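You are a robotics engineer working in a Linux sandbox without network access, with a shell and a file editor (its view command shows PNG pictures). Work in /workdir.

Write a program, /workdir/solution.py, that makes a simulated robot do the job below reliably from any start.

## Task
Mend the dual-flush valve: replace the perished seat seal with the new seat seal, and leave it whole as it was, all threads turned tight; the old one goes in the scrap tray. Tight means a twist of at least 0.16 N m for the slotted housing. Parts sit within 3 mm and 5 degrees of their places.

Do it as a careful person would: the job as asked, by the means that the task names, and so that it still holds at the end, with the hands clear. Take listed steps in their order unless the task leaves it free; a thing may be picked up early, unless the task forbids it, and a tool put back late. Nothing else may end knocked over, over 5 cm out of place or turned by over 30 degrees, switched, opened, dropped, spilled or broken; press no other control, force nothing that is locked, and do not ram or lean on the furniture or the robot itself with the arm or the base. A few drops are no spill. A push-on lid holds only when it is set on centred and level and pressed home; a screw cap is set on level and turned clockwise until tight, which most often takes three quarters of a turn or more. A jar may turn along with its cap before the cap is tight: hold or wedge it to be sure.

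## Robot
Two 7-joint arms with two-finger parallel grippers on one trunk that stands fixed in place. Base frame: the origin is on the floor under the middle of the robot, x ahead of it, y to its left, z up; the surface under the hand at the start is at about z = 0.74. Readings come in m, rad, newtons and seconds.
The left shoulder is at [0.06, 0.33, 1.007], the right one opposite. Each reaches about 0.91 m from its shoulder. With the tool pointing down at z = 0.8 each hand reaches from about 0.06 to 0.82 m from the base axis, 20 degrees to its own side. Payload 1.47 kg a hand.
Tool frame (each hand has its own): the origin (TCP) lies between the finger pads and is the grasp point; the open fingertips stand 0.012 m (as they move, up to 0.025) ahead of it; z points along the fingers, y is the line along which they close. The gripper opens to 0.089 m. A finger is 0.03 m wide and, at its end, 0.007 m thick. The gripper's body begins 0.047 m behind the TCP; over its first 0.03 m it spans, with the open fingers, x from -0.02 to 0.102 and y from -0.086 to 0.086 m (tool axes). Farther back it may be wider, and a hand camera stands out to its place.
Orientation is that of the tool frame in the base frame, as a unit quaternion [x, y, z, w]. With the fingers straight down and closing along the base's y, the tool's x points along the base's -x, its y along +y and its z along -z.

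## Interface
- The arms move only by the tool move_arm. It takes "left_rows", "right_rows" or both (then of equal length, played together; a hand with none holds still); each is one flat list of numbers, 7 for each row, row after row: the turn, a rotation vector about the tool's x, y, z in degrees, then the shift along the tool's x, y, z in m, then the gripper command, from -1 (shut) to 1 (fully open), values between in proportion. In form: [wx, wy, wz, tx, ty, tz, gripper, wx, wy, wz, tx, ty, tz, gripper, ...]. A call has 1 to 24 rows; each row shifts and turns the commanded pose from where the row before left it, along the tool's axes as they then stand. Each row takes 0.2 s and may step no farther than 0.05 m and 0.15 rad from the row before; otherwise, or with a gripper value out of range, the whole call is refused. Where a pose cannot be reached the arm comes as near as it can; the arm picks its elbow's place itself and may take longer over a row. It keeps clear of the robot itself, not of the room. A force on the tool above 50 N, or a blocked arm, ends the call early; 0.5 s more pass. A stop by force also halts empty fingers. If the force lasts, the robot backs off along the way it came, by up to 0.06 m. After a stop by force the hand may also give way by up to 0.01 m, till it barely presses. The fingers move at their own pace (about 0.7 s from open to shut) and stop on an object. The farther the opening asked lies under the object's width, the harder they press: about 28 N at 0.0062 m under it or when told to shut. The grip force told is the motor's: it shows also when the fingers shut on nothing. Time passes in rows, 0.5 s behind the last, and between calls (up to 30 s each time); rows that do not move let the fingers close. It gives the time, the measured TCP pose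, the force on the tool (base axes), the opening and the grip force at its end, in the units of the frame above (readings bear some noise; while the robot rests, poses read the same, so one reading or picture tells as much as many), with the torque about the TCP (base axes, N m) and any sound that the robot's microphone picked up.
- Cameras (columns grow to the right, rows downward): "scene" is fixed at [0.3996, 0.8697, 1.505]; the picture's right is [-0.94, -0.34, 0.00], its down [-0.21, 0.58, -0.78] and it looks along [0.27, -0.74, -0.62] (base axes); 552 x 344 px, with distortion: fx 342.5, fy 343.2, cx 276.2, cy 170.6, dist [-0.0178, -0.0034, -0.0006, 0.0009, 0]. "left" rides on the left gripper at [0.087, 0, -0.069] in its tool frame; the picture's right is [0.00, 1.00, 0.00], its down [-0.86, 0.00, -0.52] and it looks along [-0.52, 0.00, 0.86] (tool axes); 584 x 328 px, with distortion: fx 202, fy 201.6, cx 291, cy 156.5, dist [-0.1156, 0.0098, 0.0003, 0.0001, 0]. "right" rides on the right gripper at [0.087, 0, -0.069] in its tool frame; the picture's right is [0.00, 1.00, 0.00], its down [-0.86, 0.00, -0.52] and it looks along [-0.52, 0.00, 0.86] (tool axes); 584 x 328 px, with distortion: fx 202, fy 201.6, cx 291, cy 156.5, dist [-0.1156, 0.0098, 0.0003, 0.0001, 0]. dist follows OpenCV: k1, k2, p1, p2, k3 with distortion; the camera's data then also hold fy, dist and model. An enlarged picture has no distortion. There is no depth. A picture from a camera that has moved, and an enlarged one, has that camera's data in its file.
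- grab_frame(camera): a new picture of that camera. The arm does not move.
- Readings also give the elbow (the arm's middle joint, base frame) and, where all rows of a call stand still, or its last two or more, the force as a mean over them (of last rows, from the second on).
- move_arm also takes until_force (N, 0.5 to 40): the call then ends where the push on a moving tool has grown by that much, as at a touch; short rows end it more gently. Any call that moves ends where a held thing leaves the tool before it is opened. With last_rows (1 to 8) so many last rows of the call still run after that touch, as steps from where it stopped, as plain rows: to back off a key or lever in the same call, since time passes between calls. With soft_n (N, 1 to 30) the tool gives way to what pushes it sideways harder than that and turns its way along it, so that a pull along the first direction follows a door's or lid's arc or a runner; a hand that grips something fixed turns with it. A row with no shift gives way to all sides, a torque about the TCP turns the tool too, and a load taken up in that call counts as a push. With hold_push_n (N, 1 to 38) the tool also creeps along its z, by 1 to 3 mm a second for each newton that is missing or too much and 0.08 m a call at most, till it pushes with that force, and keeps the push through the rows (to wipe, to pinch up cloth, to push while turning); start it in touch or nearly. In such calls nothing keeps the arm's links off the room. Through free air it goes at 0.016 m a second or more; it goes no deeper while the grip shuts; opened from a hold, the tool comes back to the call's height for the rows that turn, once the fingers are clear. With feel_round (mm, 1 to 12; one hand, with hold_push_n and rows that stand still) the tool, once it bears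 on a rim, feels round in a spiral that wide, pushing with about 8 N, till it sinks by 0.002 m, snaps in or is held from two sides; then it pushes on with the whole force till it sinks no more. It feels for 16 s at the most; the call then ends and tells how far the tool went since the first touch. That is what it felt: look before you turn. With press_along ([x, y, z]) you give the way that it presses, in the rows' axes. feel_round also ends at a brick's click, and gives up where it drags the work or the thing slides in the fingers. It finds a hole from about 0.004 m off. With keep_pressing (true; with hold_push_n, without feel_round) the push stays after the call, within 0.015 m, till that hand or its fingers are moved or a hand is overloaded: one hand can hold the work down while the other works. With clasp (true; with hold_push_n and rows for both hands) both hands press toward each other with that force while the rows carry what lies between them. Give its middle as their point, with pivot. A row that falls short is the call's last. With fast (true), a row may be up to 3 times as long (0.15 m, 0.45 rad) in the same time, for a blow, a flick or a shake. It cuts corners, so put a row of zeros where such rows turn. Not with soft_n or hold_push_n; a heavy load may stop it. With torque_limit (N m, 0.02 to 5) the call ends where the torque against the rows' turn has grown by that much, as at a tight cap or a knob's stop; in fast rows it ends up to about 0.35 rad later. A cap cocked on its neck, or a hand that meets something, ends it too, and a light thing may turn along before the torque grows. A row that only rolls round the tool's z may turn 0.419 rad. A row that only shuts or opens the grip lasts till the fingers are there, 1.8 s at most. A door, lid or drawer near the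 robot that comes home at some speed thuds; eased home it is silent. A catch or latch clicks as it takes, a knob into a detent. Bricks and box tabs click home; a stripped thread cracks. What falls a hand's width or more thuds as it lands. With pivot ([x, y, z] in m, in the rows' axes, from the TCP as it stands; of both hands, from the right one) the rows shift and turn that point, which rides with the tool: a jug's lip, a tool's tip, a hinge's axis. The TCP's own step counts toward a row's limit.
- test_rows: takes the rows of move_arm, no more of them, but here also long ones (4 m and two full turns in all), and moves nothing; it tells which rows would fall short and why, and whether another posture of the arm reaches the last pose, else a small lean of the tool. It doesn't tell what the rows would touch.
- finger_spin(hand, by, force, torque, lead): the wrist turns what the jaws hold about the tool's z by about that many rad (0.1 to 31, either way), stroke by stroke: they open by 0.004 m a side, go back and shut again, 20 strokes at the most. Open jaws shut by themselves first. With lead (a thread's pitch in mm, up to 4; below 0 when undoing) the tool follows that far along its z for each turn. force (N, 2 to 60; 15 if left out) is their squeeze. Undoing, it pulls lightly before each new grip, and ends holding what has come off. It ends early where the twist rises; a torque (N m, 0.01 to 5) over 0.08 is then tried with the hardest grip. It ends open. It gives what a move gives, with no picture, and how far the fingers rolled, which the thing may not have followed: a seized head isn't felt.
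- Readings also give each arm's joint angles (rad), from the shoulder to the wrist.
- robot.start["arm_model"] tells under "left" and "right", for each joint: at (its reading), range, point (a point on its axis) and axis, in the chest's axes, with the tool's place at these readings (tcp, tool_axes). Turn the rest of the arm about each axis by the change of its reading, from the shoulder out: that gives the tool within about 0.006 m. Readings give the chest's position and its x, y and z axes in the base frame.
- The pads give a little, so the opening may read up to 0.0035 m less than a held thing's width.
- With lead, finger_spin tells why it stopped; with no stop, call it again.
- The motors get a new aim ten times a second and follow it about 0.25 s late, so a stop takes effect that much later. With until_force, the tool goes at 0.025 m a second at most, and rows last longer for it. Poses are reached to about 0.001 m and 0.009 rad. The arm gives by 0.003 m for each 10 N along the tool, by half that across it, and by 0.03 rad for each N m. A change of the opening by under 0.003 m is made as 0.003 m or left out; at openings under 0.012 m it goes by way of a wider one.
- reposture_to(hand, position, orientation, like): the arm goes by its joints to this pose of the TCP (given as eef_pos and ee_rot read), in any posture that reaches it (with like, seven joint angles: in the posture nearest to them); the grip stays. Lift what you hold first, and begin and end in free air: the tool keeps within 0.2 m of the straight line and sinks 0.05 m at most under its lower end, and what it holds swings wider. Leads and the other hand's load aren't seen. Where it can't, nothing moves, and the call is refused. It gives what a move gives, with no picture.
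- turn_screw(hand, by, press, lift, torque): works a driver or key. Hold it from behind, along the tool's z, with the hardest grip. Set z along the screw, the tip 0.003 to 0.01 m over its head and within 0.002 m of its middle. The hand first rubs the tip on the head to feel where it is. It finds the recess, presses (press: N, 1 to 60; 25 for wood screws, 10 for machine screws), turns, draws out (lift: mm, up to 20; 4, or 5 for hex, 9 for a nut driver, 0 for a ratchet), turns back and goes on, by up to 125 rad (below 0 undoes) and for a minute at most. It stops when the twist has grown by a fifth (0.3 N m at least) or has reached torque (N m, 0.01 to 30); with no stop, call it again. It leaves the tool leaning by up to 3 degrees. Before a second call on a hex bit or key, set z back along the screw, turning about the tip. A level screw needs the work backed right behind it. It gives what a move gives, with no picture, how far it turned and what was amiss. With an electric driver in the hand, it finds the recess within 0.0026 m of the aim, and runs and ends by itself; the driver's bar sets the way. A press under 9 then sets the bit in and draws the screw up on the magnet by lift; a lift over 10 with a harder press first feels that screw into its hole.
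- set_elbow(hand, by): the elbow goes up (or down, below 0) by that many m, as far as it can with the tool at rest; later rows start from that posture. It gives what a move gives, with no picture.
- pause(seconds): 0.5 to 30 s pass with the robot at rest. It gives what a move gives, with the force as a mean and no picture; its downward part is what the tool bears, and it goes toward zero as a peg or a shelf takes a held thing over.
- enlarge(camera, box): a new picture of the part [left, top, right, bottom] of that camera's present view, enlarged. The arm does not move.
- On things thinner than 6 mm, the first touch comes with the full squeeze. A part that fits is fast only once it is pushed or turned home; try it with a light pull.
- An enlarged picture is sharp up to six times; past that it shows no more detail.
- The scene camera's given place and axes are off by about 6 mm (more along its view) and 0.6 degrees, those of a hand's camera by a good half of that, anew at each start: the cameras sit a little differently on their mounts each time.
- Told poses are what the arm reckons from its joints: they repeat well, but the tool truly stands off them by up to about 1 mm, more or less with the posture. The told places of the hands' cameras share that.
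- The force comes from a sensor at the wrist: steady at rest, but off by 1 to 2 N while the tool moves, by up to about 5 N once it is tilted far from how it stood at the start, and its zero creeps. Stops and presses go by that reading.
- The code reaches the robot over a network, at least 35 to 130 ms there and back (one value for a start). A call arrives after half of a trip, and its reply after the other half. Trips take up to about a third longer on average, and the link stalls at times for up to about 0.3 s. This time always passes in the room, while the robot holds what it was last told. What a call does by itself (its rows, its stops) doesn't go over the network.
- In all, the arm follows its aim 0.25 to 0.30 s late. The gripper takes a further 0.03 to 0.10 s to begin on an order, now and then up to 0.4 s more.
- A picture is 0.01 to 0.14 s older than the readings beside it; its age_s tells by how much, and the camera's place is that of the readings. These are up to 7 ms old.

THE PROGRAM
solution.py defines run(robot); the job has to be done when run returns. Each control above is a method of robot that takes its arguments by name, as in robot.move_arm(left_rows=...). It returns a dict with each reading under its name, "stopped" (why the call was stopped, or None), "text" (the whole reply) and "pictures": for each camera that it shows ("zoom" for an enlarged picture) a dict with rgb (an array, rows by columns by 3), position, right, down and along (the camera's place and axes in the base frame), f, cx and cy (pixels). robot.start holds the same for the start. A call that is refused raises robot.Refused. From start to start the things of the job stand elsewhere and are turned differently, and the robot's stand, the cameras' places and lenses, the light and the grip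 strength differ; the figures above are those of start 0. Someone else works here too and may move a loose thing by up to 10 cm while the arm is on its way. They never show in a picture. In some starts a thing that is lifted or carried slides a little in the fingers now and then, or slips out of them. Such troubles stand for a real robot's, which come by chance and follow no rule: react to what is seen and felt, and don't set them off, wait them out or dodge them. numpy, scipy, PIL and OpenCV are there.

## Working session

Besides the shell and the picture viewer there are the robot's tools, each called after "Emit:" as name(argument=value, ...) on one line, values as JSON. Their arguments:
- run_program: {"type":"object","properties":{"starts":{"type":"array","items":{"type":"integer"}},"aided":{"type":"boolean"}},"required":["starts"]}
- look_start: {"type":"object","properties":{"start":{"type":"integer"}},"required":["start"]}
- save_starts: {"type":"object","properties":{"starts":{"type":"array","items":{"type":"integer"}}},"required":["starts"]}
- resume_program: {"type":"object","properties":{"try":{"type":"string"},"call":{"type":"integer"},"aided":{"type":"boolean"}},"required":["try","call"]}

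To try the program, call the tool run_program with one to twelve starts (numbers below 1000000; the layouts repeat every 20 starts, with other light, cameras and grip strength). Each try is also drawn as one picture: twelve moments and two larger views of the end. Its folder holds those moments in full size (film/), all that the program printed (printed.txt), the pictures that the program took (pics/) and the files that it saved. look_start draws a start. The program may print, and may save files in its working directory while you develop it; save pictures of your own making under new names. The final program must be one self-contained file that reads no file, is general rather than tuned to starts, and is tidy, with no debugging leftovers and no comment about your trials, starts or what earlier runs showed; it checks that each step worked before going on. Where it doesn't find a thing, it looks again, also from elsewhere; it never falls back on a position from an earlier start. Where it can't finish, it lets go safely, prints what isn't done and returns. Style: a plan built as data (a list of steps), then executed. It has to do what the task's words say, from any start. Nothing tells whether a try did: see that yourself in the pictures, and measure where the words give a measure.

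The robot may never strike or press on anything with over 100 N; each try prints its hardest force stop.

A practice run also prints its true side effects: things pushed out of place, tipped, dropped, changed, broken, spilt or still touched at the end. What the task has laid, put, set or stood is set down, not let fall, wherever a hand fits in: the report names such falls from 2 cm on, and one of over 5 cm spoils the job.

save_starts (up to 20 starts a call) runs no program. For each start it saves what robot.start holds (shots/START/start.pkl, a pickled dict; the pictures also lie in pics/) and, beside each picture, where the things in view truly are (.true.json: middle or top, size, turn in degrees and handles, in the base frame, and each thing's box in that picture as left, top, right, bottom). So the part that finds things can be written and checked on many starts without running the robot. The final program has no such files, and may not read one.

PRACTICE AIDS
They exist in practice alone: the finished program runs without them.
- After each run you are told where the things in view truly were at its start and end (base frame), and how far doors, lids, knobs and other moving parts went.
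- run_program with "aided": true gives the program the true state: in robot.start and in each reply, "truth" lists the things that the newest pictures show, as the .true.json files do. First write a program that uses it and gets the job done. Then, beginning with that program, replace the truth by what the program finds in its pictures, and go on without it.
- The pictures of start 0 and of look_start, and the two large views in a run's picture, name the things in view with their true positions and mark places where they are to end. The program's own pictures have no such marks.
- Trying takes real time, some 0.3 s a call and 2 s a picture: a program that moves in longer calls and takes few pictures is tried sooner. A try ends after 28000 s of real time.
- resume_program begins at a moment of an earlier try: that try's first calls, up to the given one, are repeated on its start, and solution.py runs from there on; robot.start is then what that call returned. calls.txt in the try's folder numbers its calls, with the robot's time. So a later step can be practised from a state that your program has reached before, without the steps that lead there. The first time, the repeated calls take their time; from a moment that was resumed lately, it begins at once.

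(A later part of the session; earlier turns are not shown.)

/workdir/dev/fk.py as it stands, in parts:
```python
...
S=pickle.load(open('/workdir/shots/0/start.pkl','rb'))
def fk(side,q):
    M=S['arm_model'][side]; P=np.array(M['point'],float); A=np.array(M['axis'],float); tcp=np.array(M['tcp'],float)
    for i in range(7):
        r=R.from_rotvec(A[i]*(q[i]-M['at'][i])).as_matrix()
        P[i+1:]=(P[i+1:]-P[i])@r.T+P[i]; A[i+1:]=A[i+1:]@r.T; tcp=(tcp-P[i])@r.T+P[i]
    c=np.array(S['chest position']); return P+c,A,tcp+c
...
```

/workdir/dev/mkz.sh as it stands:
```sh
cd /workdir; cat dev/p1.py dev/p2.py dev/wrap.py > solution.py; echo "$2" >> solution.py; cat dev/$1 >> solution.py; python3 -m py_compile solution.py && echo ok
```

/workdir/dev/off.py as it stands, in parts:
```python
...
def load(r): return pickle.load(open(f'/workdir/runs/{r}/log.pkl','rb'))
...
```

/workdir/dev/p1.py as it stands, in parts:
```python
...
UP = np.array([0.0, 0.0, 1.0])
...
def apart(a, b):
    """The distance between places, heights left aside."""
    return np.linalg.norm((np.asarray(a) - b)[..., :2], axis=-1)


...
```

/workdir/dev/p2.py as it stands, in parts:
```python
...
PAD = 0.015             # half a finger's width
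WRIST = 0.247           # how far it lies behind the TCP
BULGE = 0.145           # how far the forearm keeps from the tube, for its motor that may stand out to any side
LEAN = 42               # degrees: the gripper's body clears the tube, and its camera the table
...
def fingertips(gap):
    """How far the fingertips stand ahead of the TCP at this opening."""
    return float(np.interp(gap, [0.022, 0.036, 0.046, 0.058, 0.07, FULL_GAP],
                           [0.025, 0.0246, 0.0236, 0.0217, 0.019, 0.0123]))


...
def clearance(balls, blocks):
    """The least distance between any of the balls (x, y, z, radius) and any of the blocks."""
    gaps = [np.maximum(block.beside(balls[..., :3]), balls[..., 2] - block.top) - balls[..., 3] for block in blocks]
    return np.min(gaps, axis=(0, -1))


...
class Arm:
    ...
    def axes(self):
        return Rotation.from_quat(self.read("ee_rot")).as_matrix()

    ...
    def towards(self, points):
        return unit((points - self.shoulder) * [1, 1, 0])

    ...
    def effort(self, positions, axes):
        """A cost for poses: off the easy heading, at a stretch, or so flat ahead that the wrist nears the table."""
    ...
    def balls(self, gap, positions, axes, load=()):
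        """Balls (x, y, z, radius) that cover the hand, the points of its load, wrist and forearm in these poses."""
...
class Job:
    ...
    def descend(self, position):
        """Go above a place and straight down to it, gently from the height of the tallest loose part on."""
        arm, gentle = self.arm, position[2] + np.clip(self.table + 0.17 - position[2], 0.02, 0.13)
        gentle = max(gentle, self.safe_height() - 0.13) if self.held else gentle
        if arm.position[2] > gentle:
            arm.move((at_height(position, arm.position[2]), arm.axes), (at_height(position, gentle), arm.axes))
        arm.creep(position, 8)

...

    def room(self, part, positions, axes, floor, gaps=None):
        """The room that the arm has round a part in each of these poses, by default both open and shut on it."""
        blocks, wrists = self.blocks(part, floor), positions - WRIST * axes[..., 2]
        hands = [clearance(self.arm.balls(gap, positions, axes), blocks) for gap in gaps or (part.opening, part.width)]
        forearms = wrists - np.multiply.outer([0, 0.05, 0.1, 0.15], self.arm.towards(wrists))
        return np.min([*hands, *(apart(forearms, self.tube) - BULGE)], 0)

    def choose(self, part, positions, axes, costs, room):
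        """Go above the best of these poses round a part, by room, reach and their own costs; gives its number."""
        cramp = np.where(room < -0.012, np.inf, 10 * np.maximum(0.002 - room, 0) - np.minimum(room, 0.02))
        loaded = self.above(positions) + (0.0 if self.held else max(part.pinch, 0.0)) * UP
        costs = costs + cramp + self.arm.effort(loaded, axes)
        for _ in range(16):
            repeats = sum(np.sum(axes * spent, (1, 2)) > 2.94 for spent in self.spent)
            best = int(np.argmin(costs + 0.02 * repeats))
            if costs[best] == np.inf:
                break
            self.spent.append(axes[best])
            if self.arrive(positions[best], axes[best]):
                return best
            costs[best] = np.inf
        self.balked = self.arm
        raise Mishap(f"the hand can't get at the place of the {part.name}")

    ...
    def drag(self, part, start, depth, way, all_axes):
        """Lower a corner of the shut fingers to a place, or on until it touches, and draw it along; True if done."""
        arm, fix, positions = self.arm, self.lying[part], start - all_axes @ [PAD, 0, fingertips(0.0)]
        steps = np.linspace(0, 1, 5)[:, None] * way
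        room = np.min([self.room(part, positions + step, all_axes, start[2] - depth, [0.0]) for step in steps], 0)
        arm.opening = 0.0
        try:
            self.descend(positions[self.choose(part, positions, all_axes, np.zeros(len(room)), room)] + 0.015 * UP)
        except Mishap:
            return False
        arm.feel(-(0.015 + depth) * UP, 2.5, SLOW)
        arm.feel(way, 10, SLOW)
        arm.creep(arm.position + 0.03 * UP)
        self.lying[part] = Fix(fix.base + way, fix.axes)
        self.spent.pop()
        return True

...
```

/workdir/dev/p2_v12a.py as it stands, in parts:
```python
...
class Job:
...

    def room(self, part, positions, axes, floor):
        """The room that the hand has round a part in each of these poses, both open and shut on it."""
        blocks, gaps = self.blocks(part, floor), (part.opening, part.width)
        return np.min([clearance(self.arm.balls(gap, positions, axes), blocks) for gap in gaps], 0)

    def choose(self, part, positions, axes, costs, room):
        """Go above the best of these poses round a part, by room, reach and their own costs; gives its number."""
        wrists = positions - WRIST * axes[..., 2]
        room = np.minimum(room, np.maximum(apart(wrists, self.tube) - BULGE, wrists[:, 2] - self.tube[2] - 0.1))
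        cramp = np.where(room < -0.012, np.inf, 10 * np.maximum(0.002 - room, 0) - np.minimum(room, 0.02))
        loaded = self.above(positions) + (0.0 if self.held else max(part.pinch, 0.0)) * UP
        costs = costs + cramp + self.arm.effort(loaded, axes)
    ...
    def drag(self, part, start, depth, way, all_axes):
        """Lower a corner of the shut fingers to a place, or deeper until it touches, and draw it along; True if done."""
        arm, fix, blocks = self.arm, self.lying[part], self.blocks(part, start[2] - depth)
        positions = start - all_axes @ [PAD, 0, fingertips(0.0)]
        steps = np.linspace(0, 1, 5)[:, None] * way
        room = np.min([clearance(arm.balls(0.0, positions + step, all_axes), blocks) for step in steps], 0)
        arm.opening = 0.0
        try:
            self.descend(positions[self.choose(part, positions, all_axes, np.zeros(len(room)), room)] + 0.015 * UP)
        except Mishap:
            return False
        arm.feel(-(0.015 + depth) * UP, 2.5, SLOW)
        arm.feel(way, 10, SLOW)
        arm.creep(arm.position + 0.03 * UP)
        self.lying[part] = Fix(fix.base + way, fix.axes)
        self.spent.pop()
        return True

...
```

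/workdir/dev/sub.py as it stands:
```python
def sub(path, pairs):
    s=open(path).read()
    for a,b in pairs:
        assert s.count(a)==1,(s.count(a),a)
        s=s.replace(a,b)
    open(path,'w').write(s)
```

```bash
cd /workdir; cat > dev/fb.py <<'E'
import pickle,numpy as np,sys,glob,re
sys.path.insert(0,'/workdir/dev')
from fk import fk
from scipy.spatial.transform import Rotation as R
rows=[]
for run in sorted(glob.glob('runs/0[4-6]*')):
    try: C=pickle.load(open(f'{run}/calls.pkl','rb')); S=pickle.load(open(f'{run}/states.pkl','rb')); tube=S[-1]['job']['tube']
    except Exception: continue
    if tube is None: continue
    for n,st,k,r in C:
        if n!='move_arm' or 'until_force' not in k: continue
        for side in('left','right'):
            p=np.array(r[side+'_eef_pos'])
            if p[2]>0.80 or np.linalg.norm((p-tube)[:2])<0.02: continue
            P,A,t=fk(side,r[side+'_joint angles']); ax=R.from_quat(r[side+'_ee_rot']).as_matrix()
            rows.append((run[5:],r['t'],side,p,ax,P[5],np.array(r[side+'_elbow']),tube,P[0],'leant' in r['text']))
pickle.dump(rows,open('dev/fb.pkl','wb')); print(len(rows))
E
time python3 dev/fb.py; cat > dev/fc.py <<'E'
import pickle,numpy as np
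rows=pickle.load(open('/workdir/dev/fb.pkl','rb'))
np.set_printoptions(precision=3,suppress=True,linewidth=200)
P,AX,W,E,T,SH=(np.array([r[i] for r in rows]) for i in (3,4,5,6,7,8)); hit=np.array([r[9] for r in rows]); out=np.array([1 if r[2]=='left' else -1 for r in rows])
def unit(v): return v/np.linalg.norm(v,axis=-1,keepdims=True)
def seg(p,a,b):
    t=np.clip(np.sum((p-a)*(b-a),-1)/np.sum((b-a)**2,-1),0,1); return np.linalg.norm(p-a-t[:,None]*(b-a),axis=-1)
F=np.array([1,1,0])
true=np.min([seg(T-[0,0,h],W,E) for h in(0,0.05,0.1)],0)
w7=P-0.247*AX[:,:,2]
ang=np.degrees(np.arctan2(np.cross(unit((SH-w7)*F),unit((E-w7)*F))[:,2],np.sum(unit((SH-w7)*F)*unit((E-w7)*F),-1)))*-out
print('elbow angle outward pct',np.percentile(ang,[0,1,10,50,90,99,100]))
print('offset',np.percentile(np.linalg.norm(W-w7,axis=1),[0,50,100]))
for name,aim,L in (('shoulder',SH,0.15),('out.15',SH+np.outer(out,[0,0.15,0]),0.15),('out.3',SH+np.outer(out,[0,0.3,0]),0.15),('out.3 L.2',SH+np.outer(out,[0,0.3,0]),0.2),('out.45',SH+np.outer(out,[0,0.45,0]),0.15)):
    pred=seg(T*F,w7*F,w7*F+L*unit((aim-w7)*F))
    print(name,'max pred of hits',pred[hit].max().round(3),'max pred with true<0.125',pred[true<0.125].max().round(3),'n below', [(th,int(np.sum((pred<th)&(true>0.14)))) for th in(0.13,0.14,0.15,0.16,0.17,0.18)])
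pred=seg(T*F,w7*F,w7*F+0.15*unit((SH-w7)*F)); last=None
for i in np.where((true<0.135)|(pred<0.17))[0]:
    key=(rows[i][0],round(rows[i][1]/30))
    if key!=last or hit[i]: print(rows[i][0],rows[i][1],rows[i][2],'HIT' if hit[i] else '','pred',pred[i].round(3),'true',true[i].round(3),'tcp',P[i]-T[i],'ang',ang[i].round())
    last=key
E
python3 dev/fc.py
```

```text
5763
elbow angle outward pct [-59.426 -50.912 -28.46    3.344  33.428  44.459  49.722]
offset [0.075 0.076 0.077]
shoulder max pred of hits 0.157 max pred with true<0.125 0.186 n below [(0.13, 37), (0.14, 62), (0.15, 88), (0.16, 114), (0.17, 169), (0.18, 189)]
out.15 max pred of hits 0.156 max pred with true<0.125 0.169 n below [(0.13, 37), (0.14, 60), (0.15, 105), (0.16, 138), (0.17, 172), (0.18, 190)]
out.3 max pred of hits 0.148 max pred with true<0.125 0.162 n below [(0.13, 51), (0.14, 86), (0.15, 114), (0.16, 142), (0.17, 173), (0.18, 205)]
out.3 L.2 max pred of hits 0.148 max pred with true<0.125 0.162 n below [(0.13, 51), (0.14, 86), (0.15, 115), (0.16, 143), (0.17, 173), (0.18, 206)]
out.45 max pred of hits 0.14 max pred with true<0.125 0.155 n below [(0.13, 65), (0.14, 86), (0.15, 120), (0.16, 152), (0.17, 195), (0.18, 228)]
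043_start87 376.7 left  pred 0.132 true 0.167 tcp [ 0.031  0.292 -0.201] ang 7.0
044_start102 255.0 right  pred 0.093 true 0.16 tcp [-0.147  0.213 -0.2  ] ang 5.0
044_start102 256.2 right  pred 0.093 true 0.161 tcp [-0.148  0.212 -0.205] ang 5.0
044_start92 446.2 left  pred 0.167 true 0.115 tcp [ 0.074 -0.149 -0.192] ang -14.0
044_start92 473.1 left  pred 0.165 true 0.111 tcp [ 0.075 -0.147 -0.192] ang -14.0
044_start92 503.8 left  pred 0.131 true 0.177 tcp [ 0.073 -0.144 -0.208] ang 6.0
044_start95 919.1 right  pred 0.112 true 0.182 tcp [-0.216  0.144 -0.18 ] ang 13.0
048_start111 62.9 left  pred 0.139 true 0.131 tcp [-0.201 -0.016 -0.208] ang 5.0
050_start113 539.4 left  pred 0.121 true 0.185 tcp [ 0.009  0.269 -0.193] ang -10.0
050_start113 1082.9 left  pred 0.162 true 0.237 tcp [ 0.029  0.24  -0.206] ang 0.0
050_start113 1616.2 left  pred 0.145 true 0.209 tcp [-0.307 -0.147 -0.183] ang 32.0
050_start113 2125.6 left  pred 0.157 true 0.229 tcp [ 0.007  0.278 -0.193] ang -6.0
050_start113 2170.1 left  pred 0.148 true 0.195 tcp [-0.309 -0.147 -0.184] ang 5.0
051_start112 653.4 left  pred 0.11 true 0.162 tcp [ 0.05   0.274 -0.201] ang 22.0
051_start112 713.5 left  pred 0.137 true 0.177 tcp [ 0.016  0.306 -0.193] ang 19.0
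051_start112 875.4 left  pred 0.136 true 0.13 tcp [ 0.017  0.306 -0.193] ang -22.0
051_start112 1459.8 left  pred 0.131 true 0.169 tcp [ 0.02   0.301 -0.194] ang 17.0
052_start119 572.5 right  pred 0.146 true 0.152 tcp [ 0.113  0.18  -0.188] ang -6.0
052_start119 1079.6 right  pred 0.128 true 0.142 tcp [ 0.127  0.182 -0.189] ang -3.0
052_start119 1302.4 right  pred 0.143 true 0.109 tcp [ 0.136  0.188 -0.186] ang 2.0
052_start120 947.3 left  pred 0.16 true 0.17 tcp [-0.284 -0.25  -0.179] ang 4.0
052_start122 134.0 right  pred 0.136 true 0.191 tcp [-0.139  0.145 -0.192] ang -10.0
052_start122 136.2 right  pred 0.136 true 0.189 tcp [-0.14   0.146 -0.207] ang -11.0
052_start125 179.7 left  pred 0.141 true 0.16 tcp [-0.051  0.168 -0.191] ang -2.0
052_start125 615.2 left  pred 0.119 true 0.154 tcp [-0.064 -0.098 -0.209] ang -3.0
052_start128 562.3 right  pred 0.122 true 0.188 tcp [-0.197  0.195 -0.198] ang -23.0
052_start128 864.9 right  pred 0.133 true 0.205 tcp [-0.147  0.194 -0.197] ang -24.0
052_start128 890.4 right  pred 0.162 true 0.183 tcp [-0.287  0.232 -0.186] ang 10.0
053_start130 442.8 right  pred 0.164 true 0.189 tcp [ 0.061 -0.282 -0.182] ang -8.0
053_start130 662.0 right  pred 0.122 true 0.197 tcp [-0.025 -0.237 -0.183] ang 21.0
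053_start130 3115.9 right  pred 0.154 true 0.217 tcp [ 0.003 -0.309 -0.195] ang 2.0
053_start133 480.2 left  pred 0.083 true 0.157 tcp [-0.023 -0.095 -0.179] ang 3.0
053_start133 837.0 left  pred 0.128 true 0.139 tcp [ 0.014 -0.104 -0.189] ang 5.0
053_start133 889.2 left  pred 0.152 true 0.207 tcp [ 0.013 -0.103 -0.187] ang -18.0
053_start133 1096.9 left  pred 0.126 true 0.15 tcp [ 0.015 -0.103 -0.187] ang -1.0
053_start133 1126.5 left  pred 0.15 true 0.205 tcp [ 0.012 -0.103 -0.187] ang -18.0
053_start134 669.2 right  pred 0.169 true 0.245 tcp [ 0.02  -0.204 -0.187] ang -2.0
053_start134 1206.9 right  pred 0.094 true 0.145 tcp [ 0.087 -0.2   -0.182] ang 1.0
053_start134 1759.4 right  pred 0.148 true 0.213 tcp [ 0.067 -0.257 -0.2  ] ang 10.0
053_start135 1284.6 right  pred 0.135 true 0.18 tcp [-0.256  0.188 -0.199] ang -6.0
053_start135 2110.4 right  pred 0.168 true 0.243 tcp [ 0.053 -0.248 -0.201] ang -11.0
053_start135 2139.8 right  pred 0.169 true 0.229 tcp [ 0.044 -0.259 -0.198] ang -6.0
053_start135 2350.8 right  pred 0.166 true 0.196 tcp [ 0.078 -0.324 -0.181] ang -0.0
054_start136 854.5 right  pred 0.109 true 0.174 tcp [-0.159  0.158 -0.193] ang 9.0
054_start136 857.1 right  pred 0.109 true 0.172 tcp [-0.159  0.158 -0.21 ] ang 9.0
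054_start136 1258.9 right  pred 0.131 true 0.17 tcp [-0.175  0.033 -0.181] ang 2.0
054_start136 1363.8 right  pred 0.132 true 0.179 tcp [ 0.006 -0.225 -0.2  ] ang -2.0
054_start136 1365.1 right  pred 0.134 true 0.18 tcp [ 0.006 -0.226 -0.205] ang -2.0
054_start141 667.9 right  pred 0.136 true 0.189 tcp [-0.136  0.008 -0.191] ang 33.0
055_start143 892.9 right  pred 0.143 true 0.168 tcp [-0.206  0.027 -0.197] ang -1.0
055_start143 950.1 right  pred 0.142 true 0.212 tcp [-0.208  0.028 -0.181] ang 34.0
055_start145 1365.2 left  pred 0.173 true 0.114 tcp [ 0.037 -0.303 -0.185] ang 26.0
055_start146 387.6 right  pred 0.102 true 0.158 tcp [ 0.025  0.195 -0.208] ang -31.0
055_start146 925.2 right  pred 0.087 true 0.093 tcp [ 0.082  0.099 -0.208] ang 2.0
055_start146 985.3 right  pred 0.165 true 0.163 tcp [-0.147  0.254 -0.189] ang 7.0
055_start146 1205.6 right  pred 0.166 true 0.173 tcp [-0.148  0.254 -0.183] ang -1.0
055_start146 1267.4 right  pred 0.169 true 0.176 tcp [-0.149  0.255 -0.182] ang 0.0
055_start146 1331.4 right  pred 0.172 true 0.127 tcp [-0.147  0.253 -0.191] ang 27.0
055_start146 1370.5 right  pred 0.165 true 0.121 tcp [-0.146  0.254 -0.181] ang 25.0
055_start149 424.4 right  pred 0.088 true 0.066 tcp [ 0.059  0.076 -0.195] ang 13.0
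055_start149 707.1 right  pred 0.091 true 0.161 tcp [-0.072  0.159 -0.191] ang 3.0
055_start150 661.8 right  pred 0.122 true 0.172 tcp [-0.225  0.207 -0.195] ang -22.0
055_start152 127.8 left  pred 0.109 true 0.188 tcp [-0.11  -0.151 -0.202] ang -36.0
062_start1075 662.1 right  pred 0.139 true 0.122 tcp [ 0.184 -0.146 -0.186] ang -10.0
066_start201 79.3 right  pred 0.085 true 0.119 tcp [ 0.027  0.287 -0.194] ang 3.0
066_start201 739.7 right  pred 0.169 true 0.209 tcp [ 0.025  0.317 -0.194] ang 11.0
066_start202 783.2 left  pred 0.128 true 0.154 tcp [-0.222  0.041 -0.193] ang 30.0
066_start205 186.7 left  pred 0.169 true 0.24 tcp [ 0.056  0.252 -0.201] ang 28.0
066_start205 204.2 left  pred 0.127 true 0.199 tcp [ 0.044  0.247 -0.196] ang 27.0
066_start205 375.9 left  pred 0.149 true 0.14 tcp [ 0.044  0.268 -0.187] ang -17.0
066_start205 602.0 left  pred 0.156 true 0.22 tcp [ 0.02   0.228 -0.2  ] ang -2.0
066_start205 650.6 left  pred 0.153 true 0.219 tcp [ 0.027  0.23  -0.2  ] ang 0.0
066_start205 698.8 left  pred 0.151 true 0.219 tcp [ 0.031  0.234 -0.2  ] ang 2.0
066_start205 725.5 left  pred 0.152 true 0.171 tcp [ 0.046  0.273 -0.187] ang -3.0
066_start205 1083.0 left  pred 0.147 true 0.186 tcp [ 0.052  0.265 -0.186] ang 14.0
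066_start206 282.2 right  pred 0.2 true 0.132 tcp [ 0.061  0.297 -0.187] ang 31.0
066_start206 611.4 right HIT pred 0.156 true 0.119 tcp [ 0.037  0.28  -0.192] ang 36.0
066_start206 613.0 right HIT pred 0.157 true 0.12 tcp [ 0.037  0.282 -0.196] ang 36.0
066_start208 151.1 left  pred 0.159 true 0.22 tcp [ 0.028  0.277 -0.188] ang 3.0
066_start208 242.6 left  pred 0.165 true 0.233 tcp [-0.019  0.271 -0.195] ang 26.0
067_start201 434.6 right HIT pred 0.143 true 0.113 tcp [ 0.072  0.264 -0.19 ] ang 16.0
067_start202 71.5 left  pred 0.17 true 0.194 tcp [ 0.011  0.294 -0.187] ang -18.0
067_start202 223.7 right  pred 0.167 true 0.134 tcp [-0.012  0.272 -0.186] ang 14.0
067_start202 260.3 right HIT pred 0.144 true 0.113 tcp [ 0.008  0.262 -0.199] ang 15.0
067_start202 262.5 right HIT pred 0.141 true 0.113 tcp [ 0.011  0.265 -0.193] ang 15.0
067_start205 200.3 left  pred 0.158 true 0.235 tcp [ 0.05   0.206 -0.192] ang 23.0
067_start205 404.7 left  pred 0.161 true 0.205 tcp [ 0.04   0.206 -0.19 ] ang -14.0
067_start205 406.3 left  pred 0.149 true 0.196 tcp [ 0.046  0.195 -0.19 ] ang -14.0
067_start205 491.4 left  pred 0.164 true 0.164 tcp [-0.308 -0.233 -0.182] ang 34.0
067_start206 584.7 right  pred 0.196 true 0.127 tcp [ 0.054  0.282 -0.199] ang 29.0
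067_start206 590.1 right HIT pred 0.151 true 0.092 tcp [ 0.087  0.249 -0.189] ang 28.0
067_start206 591.7 right HIT pred 0.138 true 0.083 tcp [ 0.095  0.238 -0.19 ] ang 28.0
067_start206 697.2 right  pred 0.201 true 0.132 tcp [ 0.062  0.299 -0.186] ang 30.0
067_start207 219.7 left  pred 0.167 true 0.241 tcp [ 0.032  0.264 -0.202] ang -23.0
067_start207 600.6 left  pred 0.159 true 0.207 tcp [ 0.029  0.321 -0.203] ang -15.0
067_start208 144.7 left  pred 0.161 true 0.23 tcp [ 0.019  0.279 -0.187] ang 18.0
067_start208 203.0 left  pred 0.159 true 0.231 tcp [ 0.02   0.274 -0.186] ang 20.0
067_start208 398.7 left  pred 0.145 true 0.221 tcp [ 0.036  0.213 -0.201] ang -10.0
067_start208 570.4 left  pred 0.164 true 0.218 tcp [ 0.02   0.267 -0.186] ang -15.0
067_start208 590.5 left  pred 0.16 true 0.217 tcp [ 0.021  0.259 -0.201] ang -15.0
068_start201 318.0 right  pred 0.162 true 0.198 tcp [ 0.033  0.283 -0.197] ang -5.0
068_start201 416.9 right  pred 0.161 true 0.208 tcp [ 0.033  0.282 -0.198] ang -13.0
068_start201 758.7 right  pred 0.153 true 0.199 tcp [ 0.04   0.275 -0.196] ang -12.0
068_start201 770.8 right  pred 0.17 true 0.212 tcp [-0.183  0.099 -0.193] ang -1.0
068_start202 120.3 right  pred 0.159 true 0.236 tcp [-0.021  0.267 -0.194] ang -10.0
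068_start202 181.2 right  pred 0.166 true 0.132 tcp [-0.016  0.27  -0.193] ang 14.0
068_start205 347.5 left  pred 0.167 true 0.234 tcp [-0.029  0.306 -0.201] ang 22.0
068_start206 137.6 right  pred 0.17 true 0.121 tcp [ 0.024  0.315 -0.186] ang 9.0
068_start206 234.5 right  pred 0.165 true 0.213 tcp [ 0.025  0.309 -0.186] ang -24.0
068_start206 394.9 right  pred 0.186 true 0.123 tcp [ 0.066  0.297 -0.186] ang 30.0
068_start206 503.9 right HIT pred 0.152 true 0.116 tcp [ 0.039  0.274 -0.183] ang 36.0
068_start206 506.3 right HIT pred 0.155 true 0.121 tcp [ 0.033  0.279 -0.199] ang 36.0
real	0m4.605s
user	0m3.330s
sys	0m0.277s
```

```bash
cd /workdir; cat > /tmp/ed.py <<'E'
import sys; sys.path.insert(0,'dev')
from sub import sub
sub('dev/p2.py',[
('''    def room(self, part, positions, axes, floor, gaps=None):
        """The room that the arm has round a part in each of these poses, by default both open and shut on it."""
        blocks, wrists = self.blocks(part, floor), positions - WRIST * axes[..., 2]
        hands = [clearance(self.arm.balls(gap, positions, axes), blocks) for gap in gaps or (part.opening, part.width)]
        forearms = wrists - np.multiply.outer([0, 0.05, 0.1, 0.15], self.arm.towards(wrists))
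        return np.min([*hands, *(apart(forearms, self.tube) - BULGE)], 0)
''','''    def room(self, part, positions, axes, floor):
        """The room that the hand has round a part in each of these poses, both open and shut on it."""
        blocks, gaps = self.blocks(part, floor), (part.opening, part.width)
        return np.min([clearance(self.arm.balls(gap, positions, axes), blocks) for gap in gaps], 0)

    def intrusion(self, positions, axes):
        """By how much the forearm comes too near the tube in each of these poses, if its elbow is out."""
        wrists = positions - WRIST * axes[..., 2]
        along = self.arm.towards(wrists - [0, 0.3 * self.arm.outward, 0])
        return np.maximum(BULGE - np.min([apart(wrists - k * along, self.tube) for k in (0, 0.05, 0.1, 0.15)], 0), 0)
'''),
('costs = costs + cramp + self.arm.effort(loaded, axes)','costs = costs + cramp + 4 * self.intrusion(positions, axes) + self.arm.effort(loaded, axes)'),
('BULGE = 0.145           # how far','BULGE = 0.175           # how far'),
('''        arm, fix, positions = self.arm, self.lying[part], start - all_axes @ [PAD, 0, fingertips(0.0)]
        steps = np.linspace(0, 1, 5)[:, None] * way
        room = np.min([self.room(part, positions + step, all_axes, start[2] - depth, [0.0]) for step in steps], 0)
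        arm.opening = 0.0
        try:
            self.descend(positions[self.choose(part, positions, all_axes, np.zeros(len(room)), room)] + 0.015 * UP)
''','''        arm, fix, blocks = self.arm, self.lying[part], self.blocks(part, start[2] - depth)
        stages = [start + share * way - all_axes @ [PAD, 0, fingertips(0.0)] for share in np.linspace(0, 1, 5)]
        room = np.min([clearance(arm.balls(0.0, positions, all_axes), blocks) for positions in stages], 0)
        costs = np.where(np.any([self.intrusion(positions, all_axes) for positions in stages], 0), np.inf, 0.0)
        arm.opening = 0.0
        try:
            self.descend(stages[0][self.choose(part, stages[0], all_axes, costs, room)] + 0.015 * UP)
'''),
])
E
python3 /tmp/ed.py; awk 'length>120' dev/p1.py dev/p2.py
cat >> dev/fc.py <<'E'
print('nominal (runs 064 has no log; 059-061,065)')
aim=SH+np.outer(out,[0,0.3,0]); pred=seg(T*F,w7*F,w7*F+0.15*unit((aim-w7)*F))
for pre in sorted({r[0][:3] for r in rows}):
    m=np.array([r[0][:3]==pre for r in rows]); print(pre,m.sum(),np.percentile(pred[m],[0,1,5]))
E
python3 dev/fc.py | sed -n '/nominal/,$p'
```

```text
nominal (runs 064 has no log; 059-061,065)
041 171 [0.216 0.216 0.226]
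042 58 [0.206 0.206 0.233]
043 347 [0.131 0.215 0.242]
044 337 [0.093 0.119 0.208]
045 348 [0.185 0.197 0.244]
046 342 [0.217 0.252 0.27 ]
048 196 [0.123 0.179 0.21 ]
050 142 [0.121 0.131 0.148]
051 108 [0.112 0.115 0.146]
052 517 [0.111 0.122 0.204]
053 549 [0.083 0.123 0.168]
054 458 [0.109 0.132 0.208]
055 481 [0.041 0.082 0.128]
056 234 [0.207 0.218 0.269]
062 277 [0.139 0.182 0.214]
063 157 [0.185 0.185 0.232]
065 78 [0.217 0.217 0.239]
066 380 [0.059 0.128 0.159]
067 297 [0.118 0.126 0.159]
068 286 [0.109 0.124 0.157]
```

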